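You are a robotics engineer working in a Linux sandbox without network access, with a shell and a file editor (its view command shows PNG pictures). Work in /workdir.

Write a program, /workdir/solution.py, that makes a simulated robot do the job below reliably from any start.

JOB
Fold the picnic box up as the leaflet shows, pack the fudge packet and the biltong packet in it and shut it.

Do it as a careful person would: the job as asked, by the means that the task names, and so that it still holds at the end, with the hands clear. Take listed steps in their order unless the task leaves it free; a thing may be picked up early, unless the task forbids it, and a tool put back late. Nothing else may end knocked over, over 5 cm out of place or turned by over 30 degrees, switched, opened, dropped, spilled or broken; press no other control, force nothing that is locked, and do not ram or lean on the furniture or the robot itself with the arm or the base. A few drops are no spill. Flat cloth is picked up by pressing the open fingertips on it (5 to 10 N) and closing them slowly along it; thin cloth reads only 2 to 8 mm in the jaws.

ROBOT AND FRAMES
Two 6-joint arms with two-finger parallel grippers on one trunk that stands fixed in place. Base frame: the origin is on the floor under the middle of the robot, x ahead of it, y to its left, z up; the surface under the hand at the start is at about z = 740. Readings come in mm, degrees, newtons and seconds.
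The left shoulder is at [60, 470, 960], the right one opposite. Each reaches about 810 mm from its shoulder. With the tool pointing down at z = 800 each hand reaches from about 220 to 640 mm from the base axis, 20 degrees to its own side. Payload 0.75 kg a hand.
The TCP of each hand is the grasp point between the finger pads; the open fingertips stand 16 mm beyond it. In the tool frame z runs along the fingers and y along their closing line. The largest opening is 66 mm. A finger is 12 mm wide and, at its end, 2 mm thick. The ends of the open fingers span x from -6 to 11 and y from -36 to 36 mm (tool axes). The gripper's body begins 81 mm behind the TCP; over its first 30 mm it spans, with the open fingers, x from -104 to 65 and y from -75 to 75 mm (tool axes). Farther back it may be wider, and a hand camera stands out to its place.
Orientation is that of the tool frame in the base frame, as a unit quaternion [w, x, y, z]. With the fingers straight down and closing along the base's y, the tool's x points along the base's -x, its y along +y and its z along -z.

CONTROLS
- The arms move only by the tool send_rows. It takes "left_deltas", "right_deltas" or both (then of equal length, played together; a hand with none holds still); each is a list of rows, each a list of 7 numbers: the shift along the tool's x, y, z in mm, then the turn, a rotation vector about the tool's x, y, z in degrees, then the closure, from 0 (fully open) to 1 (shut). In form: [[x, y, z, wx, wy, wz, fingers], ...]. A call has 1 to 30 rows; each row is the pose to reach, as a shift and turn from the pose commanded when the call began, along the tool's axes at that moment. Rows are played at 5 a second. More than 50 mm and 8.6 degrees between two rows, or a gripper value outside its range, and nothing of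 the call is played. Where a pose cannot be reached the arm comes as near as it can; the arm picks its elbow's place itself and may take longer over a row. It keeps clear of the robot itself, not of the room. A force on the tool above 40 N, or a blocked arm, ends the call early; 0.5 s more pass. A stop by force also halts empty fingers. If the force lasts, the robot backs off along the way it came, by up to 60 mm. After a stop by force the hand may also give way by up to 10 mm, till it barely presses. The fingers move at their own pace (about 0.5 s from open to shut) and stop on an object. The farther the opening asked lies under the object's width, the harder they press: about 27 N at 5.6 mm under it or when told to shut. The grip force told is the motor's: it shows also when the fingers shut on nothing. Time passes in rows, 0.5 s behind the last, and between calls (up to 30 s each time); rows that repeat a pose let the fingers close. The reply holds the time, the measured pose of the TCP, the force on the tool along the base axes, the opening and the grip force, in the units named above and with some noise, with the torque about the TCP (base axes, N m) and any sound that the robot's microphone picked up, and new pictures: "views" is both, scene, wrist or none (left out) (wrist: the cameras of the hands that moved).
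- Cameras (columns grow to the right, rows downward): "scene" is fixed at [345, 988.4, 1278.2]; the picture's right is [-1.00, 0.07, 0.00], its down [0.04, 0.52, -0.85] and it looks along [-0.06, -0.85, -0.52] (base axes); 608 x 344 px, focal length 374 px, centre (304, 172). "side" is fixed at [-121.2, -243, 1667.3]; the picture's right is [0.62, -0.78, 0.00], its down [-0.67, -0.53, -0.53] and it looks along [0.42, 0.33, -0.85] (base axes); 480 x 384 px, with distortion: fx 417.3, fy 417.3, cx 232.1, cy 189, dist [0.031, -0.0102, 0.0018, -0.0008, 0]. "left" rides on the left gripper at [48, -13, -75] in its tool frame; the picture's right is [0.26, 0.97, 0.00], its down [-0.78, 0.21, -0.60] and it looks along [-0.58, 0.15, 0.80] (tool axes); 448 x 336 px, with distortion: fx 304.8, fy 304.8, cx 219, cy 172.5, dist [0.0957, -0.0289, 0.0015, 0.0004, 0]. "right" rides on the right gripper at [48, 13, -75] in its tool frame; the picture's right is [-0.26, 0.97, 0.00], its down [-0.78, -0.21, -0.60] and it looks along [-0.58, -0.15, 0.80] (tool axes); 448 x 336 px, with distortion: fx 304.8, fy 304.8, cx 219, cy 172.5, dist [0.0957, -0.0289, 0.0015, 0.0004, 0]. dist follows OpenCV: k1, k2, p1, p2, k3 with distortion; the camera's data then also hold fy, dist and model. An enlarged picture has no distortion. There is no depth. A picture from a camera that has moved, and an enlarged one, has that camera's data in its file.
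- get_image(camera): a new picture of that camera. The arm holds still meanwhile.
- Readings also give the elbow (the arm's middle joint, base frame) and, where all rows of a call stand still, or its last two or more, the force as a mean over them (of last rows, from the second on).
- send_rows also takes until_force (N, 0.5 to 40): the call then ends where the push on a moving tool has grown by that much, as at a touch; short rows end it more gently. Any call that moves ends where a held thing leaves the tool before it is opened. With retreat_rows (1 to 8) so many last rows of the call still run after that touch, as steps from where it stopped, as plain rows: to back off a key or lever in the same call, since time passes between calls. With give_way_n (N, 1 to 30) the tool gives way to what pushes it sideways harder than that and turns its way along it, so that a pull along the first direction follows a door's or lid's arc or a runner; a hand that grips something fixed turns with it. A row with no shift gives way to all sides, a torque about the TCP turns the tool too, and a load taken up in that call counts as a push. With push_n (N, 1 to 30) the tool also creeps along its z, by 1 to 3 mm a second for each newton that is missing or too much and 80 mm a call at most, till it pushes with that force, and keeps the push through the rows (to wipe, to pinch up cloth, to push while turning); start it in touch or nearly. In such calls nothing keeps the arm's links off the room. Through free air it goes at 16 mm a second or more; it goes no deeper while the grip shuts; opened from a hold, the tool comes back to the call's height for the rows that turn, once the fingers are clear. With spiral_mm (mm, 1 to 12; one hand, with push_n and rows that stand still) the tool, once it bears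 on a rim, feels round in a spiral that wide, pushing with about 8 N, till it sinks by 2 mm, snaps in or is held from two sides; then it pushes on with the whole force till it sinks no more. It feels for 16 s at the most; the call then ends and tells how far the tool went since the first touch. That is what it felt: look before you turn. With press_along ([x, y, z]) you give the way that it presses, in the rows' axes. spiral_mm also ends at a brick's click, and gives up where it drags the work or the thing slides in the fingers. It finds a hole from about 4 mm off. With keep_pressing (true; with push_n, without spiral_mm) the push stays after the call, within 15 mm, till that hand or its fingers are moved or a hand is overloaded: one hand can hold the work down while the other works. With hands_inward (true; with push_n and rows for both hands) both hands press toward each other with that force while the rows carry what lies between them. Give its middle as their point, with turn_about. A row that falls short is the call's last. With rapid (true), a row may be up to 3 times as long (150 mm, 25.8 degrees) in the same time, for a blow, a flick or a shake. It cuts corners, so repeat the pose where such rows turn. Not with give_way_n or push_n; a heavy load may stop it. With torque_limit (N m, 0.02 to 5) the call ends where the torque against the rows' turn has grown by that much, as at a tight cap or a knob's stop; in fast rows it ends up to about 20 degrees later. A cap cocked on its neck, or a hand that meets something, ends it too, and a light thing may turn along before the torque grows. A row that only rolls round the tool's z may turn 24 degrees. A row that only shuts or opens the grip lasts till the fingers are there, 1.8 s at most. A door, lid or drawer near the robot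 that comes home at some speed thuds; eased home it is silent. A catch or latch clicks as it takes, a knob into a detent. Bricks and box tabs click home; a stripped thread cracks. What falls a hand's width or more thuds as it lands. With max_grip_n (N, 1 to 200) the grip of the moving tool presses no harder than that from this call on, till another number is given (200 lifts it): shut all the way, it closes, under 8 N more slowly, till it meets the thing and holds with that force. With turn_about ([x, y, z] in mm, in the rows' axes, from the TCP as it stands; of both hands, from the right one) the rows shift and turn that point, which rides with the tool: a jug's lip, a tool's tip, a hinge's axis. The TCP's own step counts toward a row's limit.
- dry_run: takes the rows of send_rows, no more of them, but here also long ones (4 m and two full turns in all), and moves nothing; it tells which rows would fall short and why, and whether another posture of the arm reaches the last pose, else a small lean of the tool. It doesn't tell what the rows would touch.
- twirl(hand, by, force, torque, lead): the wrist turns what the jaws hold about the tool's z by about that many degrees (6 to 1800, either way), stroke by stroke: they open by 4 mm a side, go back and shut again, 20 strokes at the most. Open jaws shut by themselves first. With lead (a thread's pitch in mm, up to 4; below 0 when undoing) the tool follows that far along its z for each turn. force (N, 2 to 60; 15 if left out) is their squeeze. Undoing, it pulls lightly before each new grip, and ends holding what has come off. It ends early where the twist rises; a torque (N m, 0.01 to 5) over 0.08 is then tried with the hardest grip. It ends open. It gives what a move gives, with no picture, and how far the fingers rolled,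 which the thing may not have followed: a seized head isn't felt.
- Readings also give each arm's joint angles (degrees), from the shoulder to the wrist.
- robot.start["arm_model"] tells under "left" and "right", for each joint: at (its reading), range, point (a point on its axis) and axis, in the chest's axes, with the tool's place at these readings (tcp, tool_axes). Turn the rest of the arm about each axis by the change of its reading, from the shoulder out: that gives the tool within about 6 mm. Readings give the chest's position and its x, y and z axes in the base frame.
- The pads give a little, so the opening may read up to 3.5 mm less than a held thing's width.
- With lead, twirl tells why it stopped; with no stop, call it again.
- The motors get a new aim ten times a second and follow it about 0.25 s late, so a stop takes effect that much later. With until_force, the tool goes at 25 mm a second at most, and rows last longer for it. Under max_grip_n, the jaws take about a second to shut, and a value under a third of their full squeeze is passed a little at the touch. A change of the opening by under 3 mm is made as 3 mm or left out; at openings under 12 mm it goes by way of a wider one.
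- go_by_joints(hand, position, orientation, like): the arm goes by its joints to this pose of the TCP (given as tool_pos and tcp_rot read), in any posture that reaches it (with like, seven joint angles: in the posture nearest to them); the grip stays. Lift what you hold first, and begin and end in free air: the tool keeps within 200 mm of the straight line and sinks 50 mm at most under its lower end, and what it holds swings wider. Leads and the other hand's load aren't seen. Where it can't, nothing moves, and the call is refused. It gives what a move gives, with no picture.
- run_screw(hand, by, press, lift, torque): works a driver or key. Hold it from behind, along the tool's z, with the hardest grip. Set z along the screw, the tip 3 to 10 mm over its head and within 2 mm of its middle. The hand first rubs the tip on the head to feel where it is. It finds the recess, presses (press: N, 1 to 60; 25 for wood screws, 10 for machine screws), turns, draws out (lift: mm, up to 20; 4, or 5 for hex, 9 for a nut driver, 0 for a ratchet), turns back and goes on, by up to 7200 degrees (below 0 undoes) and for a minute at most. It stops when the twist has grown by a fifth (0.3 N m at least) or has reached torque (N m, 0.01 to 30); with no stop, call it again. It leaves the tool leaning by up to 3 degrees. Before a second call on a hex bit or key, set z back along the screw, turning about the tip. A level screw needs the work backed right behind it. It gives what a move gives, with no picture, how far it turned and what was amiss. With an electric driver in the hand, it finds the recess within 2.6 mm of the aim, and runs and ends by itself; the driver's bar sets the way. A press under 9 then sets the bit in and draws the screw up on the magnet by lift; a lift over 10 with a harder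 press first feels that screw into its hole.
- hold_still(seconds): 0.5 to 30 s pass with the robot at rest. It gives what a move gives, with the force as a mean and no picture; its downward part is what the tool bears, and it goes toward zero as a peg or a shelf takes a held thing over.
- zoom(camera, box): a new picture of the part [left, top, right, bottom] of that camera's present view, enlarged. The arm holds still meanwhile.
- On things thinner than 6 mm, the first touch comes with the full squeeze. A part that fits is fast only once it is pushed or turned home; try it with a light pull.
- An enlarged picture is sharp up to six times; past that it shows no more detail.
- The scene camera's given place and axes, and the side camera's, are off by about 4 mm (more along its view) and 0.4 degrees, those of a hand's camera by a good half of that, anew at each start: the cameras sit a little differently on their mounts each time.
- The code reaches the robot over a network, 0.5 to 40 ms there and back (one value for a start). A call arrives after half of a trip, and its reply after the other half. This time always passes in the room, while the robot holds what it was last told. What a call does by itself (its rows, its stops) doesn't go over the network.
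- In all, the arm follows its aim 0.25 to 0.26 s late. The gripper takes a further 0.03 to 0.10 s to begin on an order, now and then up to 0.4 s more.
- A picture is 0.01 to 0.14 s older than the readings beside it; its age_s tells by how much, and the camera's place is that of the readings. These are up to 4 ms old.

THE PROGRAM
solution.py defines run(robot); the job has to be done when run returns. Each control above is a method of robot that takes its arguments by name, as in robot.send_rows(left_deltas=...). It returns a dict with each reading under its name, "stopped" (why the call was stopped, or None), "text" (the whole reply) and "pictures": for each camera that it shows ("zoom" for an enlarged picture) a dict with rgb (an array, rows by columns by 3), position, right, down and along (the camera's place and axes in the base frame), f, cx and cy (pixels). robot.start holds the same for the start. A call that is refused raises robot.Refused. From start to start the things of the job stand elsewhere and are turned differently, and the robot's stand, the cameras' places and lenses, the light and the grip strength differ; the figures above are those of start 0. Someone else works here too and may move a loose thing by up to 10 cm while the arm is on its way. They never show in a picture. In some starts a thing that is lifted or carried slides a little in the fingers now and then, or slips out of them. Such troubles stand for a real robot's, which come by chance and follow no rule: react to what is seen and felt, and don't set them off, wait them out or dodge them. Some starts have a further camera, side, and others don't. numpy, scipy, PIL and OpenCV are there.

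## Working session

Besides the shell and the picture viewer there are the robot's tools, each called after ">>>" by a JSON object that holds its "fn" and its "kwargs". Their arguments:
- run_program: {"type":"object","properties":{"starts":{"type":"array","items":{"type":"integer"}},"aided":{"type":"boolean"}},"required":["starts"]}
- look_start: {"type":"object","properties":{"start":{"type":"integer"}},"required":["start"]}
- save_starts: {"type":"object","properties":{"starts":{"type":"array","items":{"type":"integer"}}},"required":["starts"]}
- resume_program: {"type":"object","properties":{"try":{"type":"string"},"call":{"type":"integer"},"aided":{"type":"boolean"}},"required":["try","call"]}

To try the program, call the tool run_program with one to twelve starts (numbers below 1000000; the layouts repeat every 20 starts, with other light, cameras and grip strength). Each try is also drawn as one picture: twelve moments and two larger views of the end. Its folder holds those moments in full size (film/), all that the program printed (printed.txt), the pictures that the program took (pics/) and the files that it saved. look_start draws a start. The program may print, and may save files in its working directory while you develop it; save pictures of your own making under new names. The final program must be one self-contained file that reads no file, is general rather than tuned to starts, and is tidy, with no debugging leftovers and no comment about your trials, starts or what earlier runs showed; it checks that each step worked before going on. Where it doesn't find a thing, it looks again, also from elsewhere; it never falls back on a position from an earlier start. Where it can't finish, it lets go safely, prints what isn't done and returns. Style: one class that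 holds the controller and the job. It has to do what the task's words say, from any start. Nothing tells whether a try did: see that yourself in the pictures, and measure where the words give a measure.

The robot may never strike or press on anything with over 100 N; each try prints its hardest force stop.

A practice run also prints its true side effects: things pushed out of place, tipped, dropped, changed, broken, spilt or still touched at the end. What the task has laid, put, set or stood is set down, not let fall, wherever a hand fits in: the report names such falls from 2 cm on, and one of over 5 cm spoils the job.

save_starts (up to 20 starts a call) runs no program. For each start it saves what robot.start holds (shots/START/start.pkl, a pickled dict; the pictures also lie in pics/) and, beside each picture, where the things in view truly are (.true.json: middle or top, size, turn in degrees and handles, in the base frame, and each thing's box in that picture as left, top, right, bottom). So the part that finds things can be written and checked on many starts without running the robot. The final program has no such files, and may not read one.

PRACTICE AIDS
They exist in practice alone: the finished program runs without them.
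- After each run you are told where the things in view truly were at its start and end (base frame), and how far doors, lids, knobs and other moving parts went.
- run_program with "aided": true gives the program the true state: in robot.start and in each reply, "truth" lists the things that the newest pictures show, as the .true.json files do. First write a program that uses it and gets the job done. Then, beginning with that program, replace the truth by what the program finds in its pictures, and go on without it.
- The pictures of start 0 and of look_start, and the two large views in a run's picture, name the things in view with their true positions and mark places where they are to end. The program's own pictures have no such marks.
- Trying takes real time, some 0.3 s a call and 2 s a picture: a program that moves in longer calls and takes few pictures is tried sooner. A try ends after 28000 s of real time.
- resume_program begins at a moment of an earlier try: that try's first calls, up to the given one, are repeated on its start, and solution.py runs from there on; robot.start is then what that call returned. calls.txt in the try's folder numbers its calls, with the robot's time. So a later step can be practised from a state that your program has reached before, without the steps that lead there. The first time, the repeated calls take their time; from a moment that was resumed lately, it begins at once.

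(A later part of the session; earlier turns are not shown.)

```bash
cd /workdir; ls /tmp/l | head -80; grep -v "missing\|engaged\|released\|fit\|moved" /tmp/l/a2.txt | cut -c1-260 | tail -60
```

```text
a.0.sim
a.1.sim
a.10.sim
a.11.sim
a.2.sim
a.3.sim
a.4.sim
a.5.sim
a.6.sim
a.7.sim
a.8.sim
a.9.sim
a.pkl
a.png
a.py
a.txt
a2.10.sim
a2.11.sim
a2.12.sim
a2.13.sim
a2.14.sim
a2.15.sim
a2.pkl
a2.png
a2.py
a2.txt
b.0.sim
b.pkl
b.png
b.py
b.txt
[204] look ok [320.3 47.5 0.3] err [0.3 -0.4 0.1] ns:-4 ffe:-6 fw:4 wt:-8 iw:8 | true fs:89 ns:89 fbe:87 nbe:87 ffe:90 nfe:90 fw:89 wt:90 iw:90
[204] t=419 real=28 STEP fold the back wall and the flap | fs:89 ns:89 fbe:87 nbe:87 ffe:90 nfe:90 fw:89 wt:90 iw:90 [-0.3 0.4 -0.1]
[205] look ok [320.0 47.6 0.1] err [-0.0 -0.3 0.0] ns:-5 ffe:-7 nfe:-6 wt:-7 iw:8 | true fs:89 ns:89 fbe:87 nbe:87 ffe:90 nfe:90 fw:89 wt:90 iw:90
[205] t=421 station [320.0 47.6 0.1] 12.2 [330.0 18.0 0.0] 15.4 | fs:89 ns:89 fbe:87 nbe:87 ffe:90 nfe:90 fw:89 wt:90 iw:90 [0.0 0.3 -0.0]
[213] look ok [330.6 18.1 0.1] err [-0.1 0.2 0.0] ns:-4 ffe:-7 nfe:-7 wt:-7 iw:8 | true fs:89 ns:89 fbe:87 nbe:87 ffe:90 nfe:90 fw:89 wt:90 iw:90
[213] t=435 station [330.6 18.1 0.1] 15.4 [330.0 18.0 0.0] 15.4 | fs:89 ns:89 fbe:87 nbe:87 ffe:90 nfe:90 fw:89 wt:90 iw:90 [0.1 -0.2 -0.0]
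[223] look ok [330.2 18.5 -0.2] err [-0.3 0.3 -0.0] ns:-4 ffe:-7 nfe:-7 wt:-7 iw:8 | true fs:89 ns:89 fbe:87 nbe:87 ffe:90 nfe:90 fw:89 wt:90 iw:90
[223] t=450 station [330.2 18.5 -0.2] 15.6 [330.0 18.0 0.0] 15.4 | fs:89 ns:89 fbe:87 nbe:87 ffe:90 nfe:90 fw:89 wt:90 iw:90 [0.3 -0.3 0.0]
[233] look ok [330.2 18.2 0.1] err [-0.3 0.2 -0.0] ns:-4 ffe:-7 nfe:-7 wt:-6 iw:8 | true fs:89 ns:89 fbe:87 nbe:87 ffe:90 nfe:90 fw:89 wt:90 iw:90
[233] t=465 station [330.2 18.2 0.1] 15.4 [330.0 18.0 0.0] 15.4 | fs:89 ns:89 fbe:87 nbe:87 ffe:90 nfe:90 fw:89 wt:90 iw:90 [0.3 -0.2 0.0]
[243] look ok [330.0 18.2 0.1] err [-0.1 0.3 -0.0] ns:-3 ffe:-7 nfe:-7 wt:-6 iw:8 | true fs:89 ns:89 fbe:87 nbe:87 ffe:90 nfe:90 fw:89 wt:90 iw:90
[251] t=496 stroke 0 40 4 L + [1.7 310.7 142.2] - [1.5 262.3 155.5] err [2.7 -3.2 2.5] F [6.5 1.4 -7.5] gap 50.2 gf 0.9 | fs:89 ns:89 fbe:87 nbe:87 ffe:90 nfe:90 fw:89 wt:90 iw:90 bw:3 l:36 fl:3 [0.5 -2.2 -0.1]
[255] t=507 flap gripped L + [1.5 302.8 111.0] - [1.5 301.7 112.5] err [0.6 0.0 -0.2] F [-2.7 -1.5 10.9] gap 1.8 gf 8.5 | fs:89 ns:89 fbe:87 nbe:87 ffe:90 nfe:90 fw:89 wt:90 iw:90 bw:5 l:28 fl:5 [0.9 -3.0 0.3]
[257] t=511 back up L + [2.1 94.6 244.7] - [2.1 92.4 244.7] err [1.5 1.0 0.9] F [-8.3 12.7 -2.7] gap 2.2 gf 10.8 | fs:89 ns:89 fbe:88 nbe:88 ffe:90 nfe:90 fw:89 wt:90 iw:90 bw:71 l:24 fl:-5 [-1.9 -0.7 -0.8]
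[259] t=517 flap L + [1.9 298.3 56.5] - [1.9 296.7 54.5] err [0.4 -3.4 0.8] F [-5.2 6.1 8.6] gap 2.5 gf 11.6 | fs:89 ns:89 fbe:87 nbe:87 ffe:90 nfe:90 fw:89 wt:90 iw:90 bw:4 l:9 fl:129 [-2.3 0.3 -0.2]
[264] look ok [327.4 21.5 0.2] err [-0.2 0.7 0.0] ns:-3 ffe:-8 nfe:-7 wt:-6 iw:8 | true fs:89 ns:89 fbe:87 nbe:87 ffe:90 nfe:90 fw:89 wt:90 iw:90 bw:18 l:8 fl:66
[264] t=526 real=58 STEP clear the working area | fs:89 ns:89 fbe:87 nbe:87 ffe:90 nfe:90 fw:89 wt:90 iw:90 bw:18 l:8 fl:66 [0.2 -0.7 -0.0]
[265] t=530 packet biltong [421.3 -258.2 -3.3] 7722.5 ERR [0.1 -0.1 -0.1] z 751.0 tilt 0
[266] t=531 packet fudge [298.8 -251.9 90.0] 6128.7 ERR [-0.0 -0.3 0.1] z 751.0 tilt 0
[266] t=531 real=59 STEP fold the far wing | fs:89 ns:89 fbe:87 nbe:87 ffe:90 nfe:90 fw:89 wt:90 iw:90 bw:18 l:8 fl:66 [-0.0 1.4 0.2]
[267] look ok [327.2 25.4 0.6] err [-0.1 0.9 0.0] ns:-3 ffe:-8 nfe:-8 wt:-5 iw:8 fl:3 | true fs:89 ns:89 fbe:87 nbe:87 ffe:90 nfe:90 fw:89 wt:90 iw:90 bw:18 l:8 fl:66
[267] t=535 station [327.2 25.4 0.6] -100.0 [310.0 -82.0 0.0] 11.5 | fs:89 ns:89 fbe:87 nbe:87 ffe:90 nfe:90 fw:89 wt:90 iw:90 bw:18 l:8 fl:66 [0.1 -0.9 -0.0]
[275] look ok [311.1 -78.5 0.1] err [-0.1 0.9 -0.1] ns:-3 ffe:-8 nfe:-8 wt:-5 iw:8 fl:3 | true fs:89 ns:89 fbe:87 nbe:87 ffe:90 nfe:90 fw:89 wt:90 iw:90 bw:18 l:8 fl:66
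[285] t=569 stroke 0 40 9 L + [66.6 241.0 32.5] - [116.9 240.9 28.9] err [-0.1 0.6 -0.1] F [14.1 -8.5 -6.3] gap 50.4 gf 1.7 | fs:89 ns:89 fbe:87 nbe:87 ffe:90 nfe:90 fw:89 wt:90 iw:90 bw:12 fwg:39 fl:66 [1.2 4.3 0.2]
[289] t=575 stroke 12 60 5 L + [49.5 241.1 33.1] - [99.5 240.9 28.9] err [-5.5 0.6 -1.4] F [12.6 -7.0 -6.0] gap 50.2 gf 1.2 | fs:89 ns:89 fbe:87 nbe:87 ffe:90 nfe:90 fw:89 wt:90 iw:90 bw:12 fwg:68 fl:66 [1.9 4.2 0.3]
[290] t=578 high 0.7 7.0 | fs:89 ns:89 fbe:87 nbe:87 ffe:90 nfe:90 fw:89 wt:90 iw:90 bw:12 fwg:162 fl:66 [2.2 4.1 0.3]
[291] t=582 over L + [29.3 241.0 13.6] - [47.4 240.9 12.2] err [-2.1 0.2 -2.3] F [1.4 1.7 11.4] gap 18.2 gf 0.7 | fs:89 ns:89 fbe:87 nbe:87 ffe:90 nfe:90 fw:89 wt:90 iw:90 bw:12 fwg:164 fl:66 [2.5 4.0 0.4]
[295] look ok [315.0 -74.6 0.9] err [0.7 1.0 0.0] fbe:-3 ffe:-8 nfe:-8 wt:-5 iw:8 l:3 fl:4 | true fs:89 ns:89 fbe:87 nbe:87 ffe:90 nfe:90 fw:89 wt:90 iw:90 bw:12 l:2 fwg:89 fl:66
[303] t=605 high 0.1 7.0 | fs:89 ns:89 fbe:87 nbe:87 ffe:90 nfe:90 fw:89 wt:90 iw:90 bw:12 fwg:164 fl:66 [0.3 2.6 0.2]
[304] t=609 over L + [28.5 241.7 13.3] - [46.6 241.5 11.9] err [-4.0 -0.8 -2.6] F [0.8 1.5 11.2] gap 18.1 gf 0.6 | fs:89 ns:89 fbe:87 nbe:87 ffe:90 nfe:90 fw:89 wt:90 iw:90 bw:12 fwg:165 fl:66 [0.8 2.5 0.3]
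[308] look ok [317.2 -72.2 1.3] err [0.7 1.0 -0.0] fbe:-3 ffe:-8 nfe:-8 wt:-4 iw:8 l:3 fl:4 | true fs:89 ns:89 fbe:87 nbe:87 ffe:90 nfe:90 fw:89 wt:90 iw:90 bw:12 l:2 fwg:95 fl:66
[308] t=617 real=80 STEP fold the near wing | fs:89 ns:89 fbe:87 nbe:87 ffe:90 nfe:90 fw:89 wt:90 iw:90 bw:12 l:2 fwg:95 fl:66 [-0.7 -1.0 0.0]
[308] t=617 station [317.2 -72.2 1.3] -51.2 [375.0 -82.0 -1.0] 4.7 | fs:89 ns:89 fbe:87 nbe:87 ffe:90 nfe:90 fw:89 wt:90 iw:90 bw:12 l:2 fwg:95 fl:66 [-0.7 -1.0 0.0]
[316] look ok [374.4 -80.1 -0.6] err [-0.1 0.8 0.0] fbe:-3 ffe:-8 nfe:-8 wt:-4 iw:8 fwg:-3 fl:4 | true fs:89 ns:89 fbe:87 nbe:87 ffe:90 nfe:90 fw:89 wt:90 iw:90 bw:12 l:2 fwg:95 fl:66
[316] t=632 station [374.4 -80.1 -0.6] 2.4 [375.0 -82.0 -1.0] 4.7 | fs:89 ns:89 fbe:87 nbe:87 ffe:90 nfe:90 fw:89 wt:90 iw:90 bw:12 l:2 fwg:95 fl:66 [0.1 -0.8 -0.0]
[326] t=650 stroke 0 40 9 L + [-108.4 239.7 31.1] - [-46.5 240.8 34.9] err [9.4 -1.8 2.1] F [0.2 -1.9 -8.8] gap 62.0 gf 0.0 | fs:89 ns:89 fbe:87 nbe:87 ffe:90 nfe:90 fw:89 wt:90 iw:90 bw:12 fwg:95 nwg:9 fl:66 [-1.2 2.6 -0.4]
[330] t=656 stroke 0 40 9 L + [-112.2 239.8 31.1] - [-50.4 243.2 34.7] err [8.5 -0.3 2.2] F [0.7 -2.3 -8.0] gap 62.0 gf 0 | fs:89 ns:89 fbe:87 nbe:87 ffe:90 nfe:90 fw:89 wt:90 iw:90 bw:12 fwg:95 nwg:20 fl:66 [-8.2 -0.6 -2.8]
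[334] t=662 stroke 0 40 11 L + [-114.8 233.8 31.0] - [-54.3 246.7 34.9] err [11.7 2.1 2.1] F [1.4 -0.8 -8.8] gap 62.0 gf 0.0 | fs:89 ns:89 fbe:87 nbe:87 ffe:90 nfe:90 fw:89 wt:90 iw:90 bw:12 fwg:95 nwg:23 fl:66 [-38.0 -6.4 -11.2]
[338] t=668 stroke 0 40 7 L + [-113.1 228.8 31.1] - [-54.4 248.4 34.9] err [11.9 4.1 2.1] F [0.8 -1.7 -8.8] gap 62.0 gf 0 | fs:89 ns:89 fbe:86 nbe:87 ffe:90 nfe:90 fw:89 wt:90 iw:90 bw:12 fwg:95 nwg:23 fl:66 [-65.3 -6.1 -17.4]
[339] t=670 TROUBLE the near wing slips off the finger | fs:90 ns:89 fbe:82 nbe:87 ffe:90 nfe:90 fw:89 wt:90 iw:90 bw:12 fwg:95 nwg:23 fl:66 [-73.0 -5.4 -19.0]
[347] look ok [287.7 -85.3 -22.4] err [-0.1 0.3 -0.1] fbe:5 ffe:-8 nfe:-8 wt:-4 iw:8 bw:-6 fwg:-3 fl:4 | true fs:89 ns:89 fbe:79 nbe:87 ffe:90 nfe:90 fw:89 wt:90 iw:90 bw:13 l:2 fwg:95 nwg:21 fl:66
[347] t=680 station [287.7 -85.3 -22.4] -37.2 [375.0 -82.0 -1.0] 4.7 | fs:89 ns:89 fbe:79 nbe:87 ffe:90 nfe:90 fw:89 wt:90 iw:90 bw:13 l:2 fwg:95 nwg:21 fl:66 [0.1 -0.3 0.1]
[356] look ok [376.5 -85.7 -1.4] err [0.0 0.6 0.0] fbe:4 ffe:-8 nfe:-8 wt:-4 iw:8 fwg:-3 fl:4 | true fs:89 ns:89 fbe:79 nbe:87 ffe:90 nfe:90 fw:89 wt:90 iw:90 bw:8 l:3 fwg:95 nwg:21 fl:66
[366] t=713 stroke 20.7 60 5 L + [-103.0 241.8 31.9] - [-41.9 252.9 35.3] err [7.8 2.2 1.7] F [-1.4 -1.8 -7.9] gap 62.2 gf 1.1 | fs:89 ns:89 fbe:79 nbe:87 ffe:90 nfe:90 fw:89 wt:90 iw:90 bw:8 fwg:95 nwg:64 fl:66 [-37.5 -9.0 -9.8]
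[367] t=715 high 3.0 7.0 | fs:89 ns:89 fbe:79 nbe:87 ffe:90 nfe:90 fw:89 wt:90 iw:90 bw:7 fwg:95 nwg:150 fl:66 [-49.4 -7.9 -13.2]
[368] t=716 high 0.9 8.5 | fs:89 ns:89 fbe:79 nbe:87 ffe:90 nfe:90 fw:89 wt:90 iw:90 bw:8 fwg:95 nwg:155 fl:66 [-49.9 -7.6 -13.3]
[369] t=720 over L + [-55.3 245.5 10.9] - [-37.6 250.1 11.7] err [1.7 -0.2 -1.4] F [-8.4 3.1 12.0] gap 18.3 gf 1.3 | fs:89 ns:89 fbe:79 nbe:87 ffe:90 nfe:90 fw:89 wt:90 iw:90 bw:7 fwg:95 nwg:162 fl:66 [-57.9 -5.7 -14.9]
[373] look ok [301.1 -86.1 -23.7] err [1.2 0.1 0.3] fbe:9 nbe:-3 ffe:-8 nfe:-8 wt:-4 iw:8 bw:-6 fwg:-3 nwg:17 fl:3 | true fs:89 ns:89 fbe:74 nbe:87 ffe:90 nfe:90 fw:89 wt:90 iw:90 bw:8 l:2 fwg:95 nwg:87 fl:66
[373] t=728 real=110 STEP lift the lid off the table | fs:89 ns:89 fbe:74 nbe:87 ffe:90 nfe:90 fw:89 wt:90 iw:90 bw:8 l:2 fwg:95 nwg:87 fl:66 [-1.2 -0.1 -0.3]
[373] t=728 station [301.1 -86.1 -23.7] -24.9 [362.0 -80.0 1.0] 14.9 | fs:89 ns:89 fbe:74 nbe:87 ffe:90 nfe:90 fw:89 wt:90 iw:90 bw:8 l:2 fwg:95 nwg:87 fl:66 [-1.2 -0.1 -0.3]
[381] look FAILED [362.0 -80.0 1.0] err [0.3 4.8 -0.0]  | true fs:89 ns:89 fbe:74 nbe:86 ffe:90 nfe:90 fw:89 wt:90 iw:90 bw:8 l:3 fwg:95 nwg:86 fl:66
[382] look ok [361.4 -83.0 1.1] err [-0.2 1.8 0.1] fbe:8 ffe:-9 nfe:-8 fw:-3 wt:-3 iw:8 fwg:-3 nwg:17 | true fs:89 ns:89 fbe:74 nbe:86 ffe:90 nfe:90 fw:89 wt:90 iw:90 bw:8 l:3 fwg:95 nwg:86 fl:66
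[389] t=758 flap gripped L + [0.3 319.2 57.2] - [0.3 316.8 57.6] err [0.7 -0.8 0.2] F [-2.6 2.4 8.7] gap 2.5 gf 11.9 | fs:89 ns:89 fbe:74 nbe:86 ffe:90 nfe:90 fw:89 wt:90 iw:90 bw:7 l:3 fwg:95 nwg:86 fl:68 [0.3 -1.2 -0.0]
[390] STOP force 85
[390] t=762 TROUBLE force 85 | fs:89 ns:89 fbe:87 nbe:87 ffe:90 nfe:90 fw:89 wt:90 iw:90 bw:60 l:43 fwg:95 nwg:86 fl:-15 [-1.3 1.3 -0.5]
[392] t=763 GAVE UP the left arm does not reach that far | fs:89 ns:89 fbe:88 nbe:88 ffe:90 nfe:90 fw:89 wt:90 iw:90 bw:64 l:33 fwg:95 nwg:86 fl:-4 [0.5 -3.6 0.0]
[394] STOP force 52
END t=765 real=120 fs:89 ns:89 fbe:88 nbe:88 ffe:90 nfe:90 fw:89 wt:90 iw:90 bw:61 l:33 fwg:95 nwg:86 fl:-2 [57.8 -168.8 11.0] [-64.6 -163.4 11.0]
120s real, 765s sim, peak 85 {'right back ear|right mount': 6.4, 'base0|fudge packet': 3.4, 'front wall|fudge packet': 0.1}
near {'right mount|right back ear': (0, 373), 'left rail|right cam': (11, 371), 'left cam|right cam': (6, 370), 'left cam|right rail': (11, 370), 'right mount|right side': (10, 373)}
```

View /workdir/start0/pics/000_scene.png

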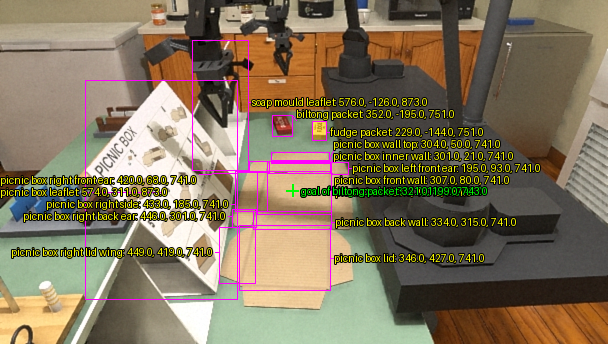

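```bash
cd /workdir; ls pics | head -30; ls runs | tail -30; cat dev/st4.py; cat dev/st5.py
```

```text
036_start12
037_start12
038_start12
039_start12
040_start12
041_start12
042_start12
043_start12
044_start12
045_start12
046_start12
047_start12
048_start12
049_start0
049_start15
049_start19
049_start2
050_start0
050_start1
050_start10
050_start11
050_start15
050_start16
050_start17
050_start2
050_start3
050_start5
050_start7
050_start8
051_start18
class X(X):
    def chain(s,b,l,along,out=0,u=0):
        # point on the lid: along from its crease, out from its middle plane
        t=b+l; return s.W(u,91.7+53*cd(b)+along*cd(t)+out*sd(t),1.4+53*sd(b)+along*sd(t)-out*cd(t))
    def dirn(s,t): return s.S.Q@A(0,cd(t),sd(t))
    def tool(s,el): return s.S.Q@Rx(el-90)@DOWN
    def back(s,held=False,fold=130):
        L,R=s.L,s.R; Q=s.S.Q; n=Q@A(0,1,0); Z=A(0,0,1); lk=lambda t:s.look(t,(0,200,90),600)
        if not held: s.hold(R,0,58,Rx(33)@DOWN,18)
        P=lambda b,r:arcp(s.W(0,144.7,1.4),n,b,r)[0]
        rest=lambda:s.ang('back wall')*1.24+s.ang('lid')+s.ang('lid flap')*.2
        r0=s.lift(L,P,n,216.8,1,rest,top=42,need=1.6,H=4,roll=15)[0]
        o=TIP(25); T=s.tool; s.go(L,[(P(0,229)+Z*3,T(62)),(P(0,217-.45*217*sd(r0))+Z*2,None,None,-1.5*n)],o,8)
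        s.go(L,[(P(b,r),T(a),None,Z3) for b,r,a in ((r0+3,208,55),(14,204,48),(24,198,42),(36,190,38))],o,14); lk('scooped')
        s.T.go(L,s.track(L,[(P(36,190),g,Z3) for g in (38,26,14,4,0,0,0)],T(38),1)); lk('gripped'); s.tips(L)
        def pose(b,l,f,F=0): return (s.chain(b,l,173.4)+s.dirn(b+l+f)*16,T(b+l+f),None,s.dirn(b+l)*F)
        s.go(L,[pose(0,37,0),pose(10,32,0,4),pose(25,22,0,5),pose(45,10,0,4),pose(70,4,0,3),pose(90,0,0,2)],TIP(),22); s.wait(1); lk('back up')
        s.go(L,[pose(60,5,35),pose(35,8,75),pose(12,5,fold-25),pose(8,4,fold)],TIP(),25); s.wait(2); lk('flap')
        s.go(L,[pose(20,6,95),pose(33,10,66)],TIP(),25); s.T.go(L,L.stay(.5)*2); s.go(L,[(pose(33,10,66)[0]+s.dirn(109)*55,)],TIP()); lk('rest')
    def wing(s,k,top=170,t=3,H=6):
        name='right lid wing' if k>0 else 'left lid wing'; L=s.L; Q=s.S.Q; n=Q@A(k,0,0); sign=-k; Ln=44.5
        P=lambda b,r:arcp(s.W(82.2*k,245,1.4),n,b,r)[0]; N=lambda b:-n*sd(b)+A(0,0,cd(b)); at=s.S.inv(P(0,0)); lk=lambda t:s.look(t,at,300)
        r,o,Rh=s.lift(L,P,n,Ln,sign,lambda:s.ang(name),G=50 if k>0 else 63,roll=4 if k>0 else 2,H=H); s.stroke(L,P,n,Ln,o,r,60)
        s.T.go(L,s.track(L,[(P(b,Ln-r),g,-H*n) for g,b,r,H in ((50,72,8,5),(42,85,11,4),(34,100,11,4),(26,112,11,4))]+[(P(b,Ln-10),g,F*N(b)) for b,g,F in ((122,20,4.5),(133,14,5),(143,14,6),(153,14,7),(163,14,8),(170,14,10)) if b<=top],Rh,sign))
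        s.wait(t); lk(f'over {top}'); s.tips(L)
        s.T.go(L,s.track(L,[(P(b,Ln-10),g,F*N(b)) for b,g,F in ((155,14,5),(138,14,2),(120,26,1),(105,34,0),(90,38,0),(75,40,0))],Rh,sign))
        p=L.at(TIP(sign*20)); s.go(L,[(A(p[0],p[1],830),)],TIP(sign*20)); lk(name)
    def flatten(s,v=200):
        R=s.R; Q=s.S.Q; t=TIP(); b,l=s.ang('back wall'),s.ang('lid'); Rh=Q@Rx(35)@Rz(-90)@DOWN; a=v-144.7
        s.hop(R,s.chain(b,l,a,-22),Rh,1,t,880); s.go(R,[(s.chain(b*f,l*f,a,-1.4),) for f in np.linspace(1,0,6)]+[(None,None,None,(0,0,-18))],t,12); s.look('held',(0,150,40),500)
    def away(s,a,z=880):
        k=1 if a.h=='left' else -1; s.free(a,z); s.T.go(a,a.joint(s.W(0,470 if k>0 else -200,z-740),Rx(-k*25)@DOWN,None,TIP()))
    def slide(s,x,y,yaw=0):
        R=s.R; p=A(0,-88,24); U=lambda Q:Q@Rx(6)@DOWN
        s.hop(R,s.W(*p),U(s.S.Q),1-36/66,TIP()); s.T.go(R,R.stay(1)*3)
        s.go(R,[(A(x,y,740)+Rz(yaw)@p,U(Rz(yaw)))],TIP(),14,3); s.T.settle(R); s.T.go(R,R.stay(.5)*2); s.free(R,840); s.look('slid',(0,50,40),600)
    def close(s,al=24,l0=48):
        L,R=s.L,s.R; Q=s.S.Q; T=s.tool; t=TIP(); lk=lambda t:s.look(t,(0,30,90),560); v=Q@A(0,1,0)
        s.hop(R,s.W(0,-106,30),T(135),1,t,850); s.go(R,[(s.W(0,-94.5,30),)],t,6)
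        s.hop(L,s.W(0,345,42),T(30),1,t,850); s.go(L,[(s.W(0,290,42),)],t); lk('under')
        s.go(L,[(s.chain(b,l,a,2.5),T(e)) for b,l,a,e in ((30,8,160,25),(45,12,140,20),(62,15,105,20),(80,15,60,22),(90,12,25,25))],t,22); lk('up')
        s.go(L,[(s.chain(91,l,a,2.5),T(e),None,-v*F) for l,a,e,F in ((15,l0,28,1),(30,l0,32,1.5),(45,l0,40,2),(56,l0,46,2),(90-al,l0,52,1))],t,8); lk('ajar')
        p=lambda f,z:s.W(0,91.7-f,54.4+z)
        s.go(R,[(p(215,-20),),(p(215,26),T(145)),(p(185,28),),(p(166,26),)],t,12); lk('tucked')
        s.T.run(L=L.line([(s.chain(90,83,l0,2),T(56))],t,2.6),R=R.line([(p(167,13),)],t,2.2)); lk('in')
        s.go(R,[(p(200,16),),(p(200,70),),(p(140,70),T(120))],t,16); lk('free')
        s.go(R,[(p(140,20),),(p(140,-1),None,None,(0,0,-3))],t,8); lk('pressed')
        s.free(L,880); s.free(R,880); s.wait(3); lk('shut')
class X(X):
    def flatten(s,v=205,u=0,F=Z3):
        R=s.R; Q=s.S.Q; t=TIP(); b,l=s.ang('back wall'),s.ang('lid'); Rh=Q@Rx(35)@Rz(-90)@DOWN; a=v-144.7
        s.hop(R,s.chain(b,l,a,-22,u),Rh,1,t,880); s.go(R,[(s.chain(b*f,l*f,a,-1.4,u),) for f in np.linspace(1,0,6)]+[(None,None,None,A(0,0,-20)+F)],t,12); s.look('held',(0,150,40),500)
    def wing(s,k,top=170,t=3,H=5,v=245):
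        name='right lid wing' if k>0 else 'left lid wing'; L=s.L; Q=s.S.Q; n=Q@A(k,0,0); sign=-k; Ln=44.5
        s.go(s.R,[(None,None,None,A(0,0,-20)+H*.45*n)],TIP())
        P=lambda b,r:arcp(s.W(82.2*k,v,1.4),n,b,r)[0]; N=lambda b:-n*sd(b)+A(0,0,cd(b)); at=s.S.inv(P(0,0)); lk=lambda t:s.look(t,at,300)
        r,o,Rh=s.lift(L,P,n,Ln,sign,lambda:s.ang(name),G=50 if k>0 else 58,roll=4,H=H); s.stroke(L,P,n,Ln,o,r,60,H)
        s.T.go(L,s.track(L,[(P(b,Ln-r),g,-H*n) for g,b,r,H in ((50,72,6,4),(42,85,8,3),(34,100,8,3),(26,112,8,3))]+[(P(b,Ln-9),g,F*N(b)) for b,g,F in ((122,20,3.5),(133,14,4),(143,14,5),(153,14,6),(163,14,7),(170,14,9)) if b<=top],Rh,sign))
        s.wait(t); lk(f'over {top}'); s.tips(L)
        s.T.go(L,s.track(L,[(P(b,Ln-10),g,F*N(b)) for b,g,F in ((155,14,4),(138,14,2),(120,26,1),(105,34,0),(90,38,0),(75,40,0))],Rh,sign))
        p=L.at(TIP(sign*20)); s.go(L,[(A(p[0],p[1],830),)],TIP(sign*20)); lk(name)
    def pack(s,name,u,tilt=25):
        R=s.R; t=s.c.truth[name]; c=A(*t['centre']); c[2]=740; w=45 if 'fudge' in name else 50; yaw=(t['yaw']-90+90)%180-90
        U=lambda Q:Q@Rx(tilt)@Rz(-90)@DOWN; Q0=Rz(yaw); t=TIP(); Z=A(0,0,1); o=A(2.5,0,8)
        s.hop(R,c+Z*50,U(Q0),0,o,840); s.T.settle(R); s.go(R,[(c+Z*12,)],o,10); s.T.go(R,R.stay(1)*7,max_grip_n=5.5); s.tips(R); s.look('grip',s.S.inv(c),300)
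        s.go(R,[(c+Z*22,),(c+Z*25,)],o,5); s.tips(R); s.go(R,[(s.W(u,-175,25),U(s.S.Q)),(s.W(u,-170,80),),(s.W(u,-3,80),)],o,25,6); s.T.settle(R); s.look('over',(0,0,40),400)
        s.go(R,[(s.W(u,-3,25),),(s.W(u,-3,14),)],o,8); s.T.go(R,R.stay(1-(w+10)/66)*3); s.go(R,[(s.W(u,-3,100),)],o,15,max_grip_n=200); s.look('packed',(0,0,40),400)
        t=s.c.truth[name]; print(name,s.S.inv(A(*t['centre'])),t['yaw'],t['tilt'])
    def close(s,al=24,l0=48):
        L,R=s.L,s.R; Q=s.S.Q; T=s.tool; t=TIP(); lk=lambda t:s.look(t,(0,30,90),560); v=Q@A(0,1,0); Z=A(0,0,1)
        s.hop(R,s.W(0,-106,30),T(135),1,t,850); s.go(R,[(s.W(0,-94.5,30),)],t,6)
        b,l=s.ang('back wall'),s.ang('lid'); E=s.S.inv(s.chain(b,l,173.4,1.4)); z=max(3,E[2]-45); d=min(.42*(E[2]-z),20)
        s.hop(L,s.W(0,E[1]+30,z),T(48),1,t,870); s.go(L,[(s.W(0,E[1]-d,z),)],t,10); lk('under')
        s.go(L,[(s.chain(b,l,173.4-d-4,2.5),T(42))]+[(s.chain(b,l,a,2.5),T(e)) for b,l,a,e in ((max(b+8,28),l+2,150,30),(45,12,135,20),(62,15,105,20),(80,15,60,22),(90,12,25,25))],t,22); lk('up')
        s.go(L,[(s.chain(91,l,a,2.5),T(e),None,-v*F) for l,a,e,F in ((15,l0,28,1),(30,l0,32,1.5),(45,l0,40,2),(56,l0,46,2),(90-al,l0,52,1))],t,8); lk('ajar')
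        p=lambda f,z:s.W(0,91.7-f,54.4+z)
        s.go(R,[(p(215,-20),),(p(215,26),T(145)),(p(185,28),),(p(166,26),)],t,12); lk('tucked')
        s.T.run(L=L.line([(s.chain(90,83,l0,2),T(56))],t,2.6),R=R.line([(p(167,13),)],t,2.2)); lk('in')
        s.go(R,[(p(200,16),),(p(200,70),),(p(140,70),T(120))],t,16); lk('free')
        s.go(R,[(p(140,20),),(p(140,-1),None,None,(0,0,-3))],t,8); lk('pressed')
        s.free(L,880); s.free(R,880); s.wait(3); lk('shut')
    def span(s,a,pts,F=Z3):
        # pts: (+y tip, -y tip) as (forward of the lid's crease, z)
        out=[]
        for (f1,z1),(f0,z0) in pts:
            out.append((s.W(0,91.7-f1,z1),min(66,math.hypot(f0-f1,z1-z0)),F,s.tool(90+math.degrees(math.atan2(z1-z0,f0-f1)))))
        return s.track(a,out,None,1)
    def lidup(s):
        L,R=s.L,s.R; Q=s.S.Q; T=s.tool; t=TIP(); lk=lambda t:s.look(t,(0,30,90),560); v=Q@A(0,1,0); Z=A(0,0,1)
        s.hop(R,s.W(0,-108,30),T(135),1,t,850); s.go(R,[(s.W(0,-95,30),)],t,6)
        b,l=s.ang('back wall'),s.ang('lid'); E=s.S.inv(s.chain(b,l,173.4,1.4)); z=max(3,E[2]-45); d=min(.42*(E[2]-z),20)
        s.hop(L,s.W(0,E[1]+30,z),T(48),1,t,870); s.go(L,[(s.W(0,E[1]-d,z),)],t,10); lk('under')
        s.go(L,[(s.chain(b,l,173.4-d-4,2.5),T(42))]+[(s.chain(b,l,a,2.5),T(e)) for b,l,a,e in ((max(b+8,28),l+2,150,30),(45,10,130,20),(62,12,95,20),(76,14,60,24),(84,16,46,28))],t,20); lk('up')
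        s.T.go(L,s.track(L,[(s.chain(b,l,44,2),g,-F*v,T(e)) for b,l,g,e,F in ((86,18,14,30,1),(88,20,28,30,1),(89,23,42,30,1.5),(90,26,54,30,1.5),(90,30,63,31,2),(91,35,63,31,2),(91,40,63,31,2),(91,45,63,31,2),(91,50,62,34,2),(91,55,62,37,2),(91,59,61,39,2),(91,62,61,41,2))],None,-1)); lk('ajar'); s.tips(L)
        s.go(L,[(None,None,None,Z3)])
    def tuck(s):
        L,R=s.L,s.R; Q=s.S.Q; T=s.tool; t=TIP(); lk=lambda t:s.look(t,(0,30,90),560); v=Q@A(0,1,0); Z=A(0,0,1)
        s.go(R,[(s.W(0,-135,34),),(s.W(0,-145,110),T(120))],t); lk('off')
        B=lambda al,r=135:A(r*cd(al)-1.4*sd(al),54.4+r*sd(al)+1.4*cd(al)); P=lambda al,g,e,r=135:(B(al,r),B(al,r)+g*A(cd(e),-sd(e)))
        Fl=lambda al,f,d:A(173.4*cd(al)+d*cd(f-al)+1.4*sd(f-al),54.4+173.4*sd(al)-d*sd(f-al)+1.4*cd(f-al))
        s.go(R,[(s.W(0,91.7-150,190),T(95),0),(s.W(0,91.7-B(46,142)[0],B(46,142)[1]),T(85))],TIP(33))
        s.T.go(R,s.span(R,[(B(a,142),Fl(a,40,31)) for a in (42,38,35,32,30,29,29)])); lk('on lid'); s.go(L,[(None,None,None,-2*v)])
        s.T.go(R,s.span(R,[(B(b,r),Fl(a,f,d)) for b,r,a,f,d in ((29,142,29,48,31),(29,142,28.5,58,31),(29,141,28,68,31),(29,140,27.5,78,31),(28.5,138,27,88,31),(28,136,26,98,32),(27.5,134,25,107,33),(27,132,24,115,34),(26,132,23,123,35),(25,132,22,127,35))])); lk('pinched'); s.tips(R)
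        s.T.go(R,s.span(R,[(B(a,132),q) for a,q in ((22,(152,79)),(18,(154,72)),(15,(156,66)),(13,(158,63)),(11,(161,62)),(9,(165,61)))])); lk('in'); s.tips(R); s.go(L,[(None,None,None,Z3)])
        s.T.go(R,s.span(R,[(B(a,132),q) for a,q in ((8,(172,63)),(7,(180,64)),(6,(188,64)),(4,(195,63)),(2,(196,60)))])+s.span(R,[P(0,64,0,132)]*3,-3*Z)); lk('pressed'); s.tips(R)
        p=L.at(t); s.go(L,[(p+v*40+Z*40,),(p+v*80+Z*120,)],t); s.free(R,880); s.wait(3); lk('shut')
    def stroke(s,a,P,n,Ln,o,r,top,H=6):
        Z=A(0,0,1); e=P(r,Ln); h=min(e[2]-740,9); z=e[2]-740-h; out=P(0,Ln+8)
        if r>6: H=min(H,5)
        s.go(a,[(out+Z*(z+3),),(out+Z*z,None,None,(0,0,-3 if z<.5 else 0))],o,5)
        V=2 if z<.5 else 0; s.go(a,[(e-Z*h,None,None,-H*n*.5-V*Z),(None,None,None,-H*n-V*Z),(None,None,None,-H*n)],o,3,dF=3); g0=s.c.r[a.h+"_grasp_force"]
        s.go(a,[(P(b,Ln)-Z*h,None,None,-np.interp(b,(22,40),(H,min(H,5)))*n) for b in np.linspace(r+3,top,int((top-r)/6)+1)],o)
        print(f'   stroke from {r} to {top}: off {s.off(a,o,n):.1f} gf {g0} {s.c.r[a.h+"_grasp_force"]} tip',s.S.inv(a.at(o)))
```

```bash
cd /workdir; for r in 044 045 046 047 048; do echo == $r; cut -c1-230 runs/${r}_start12/printed.txt | tail -32; done
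```

```text
== 044
== 045
== 046
== 047
== 048
```

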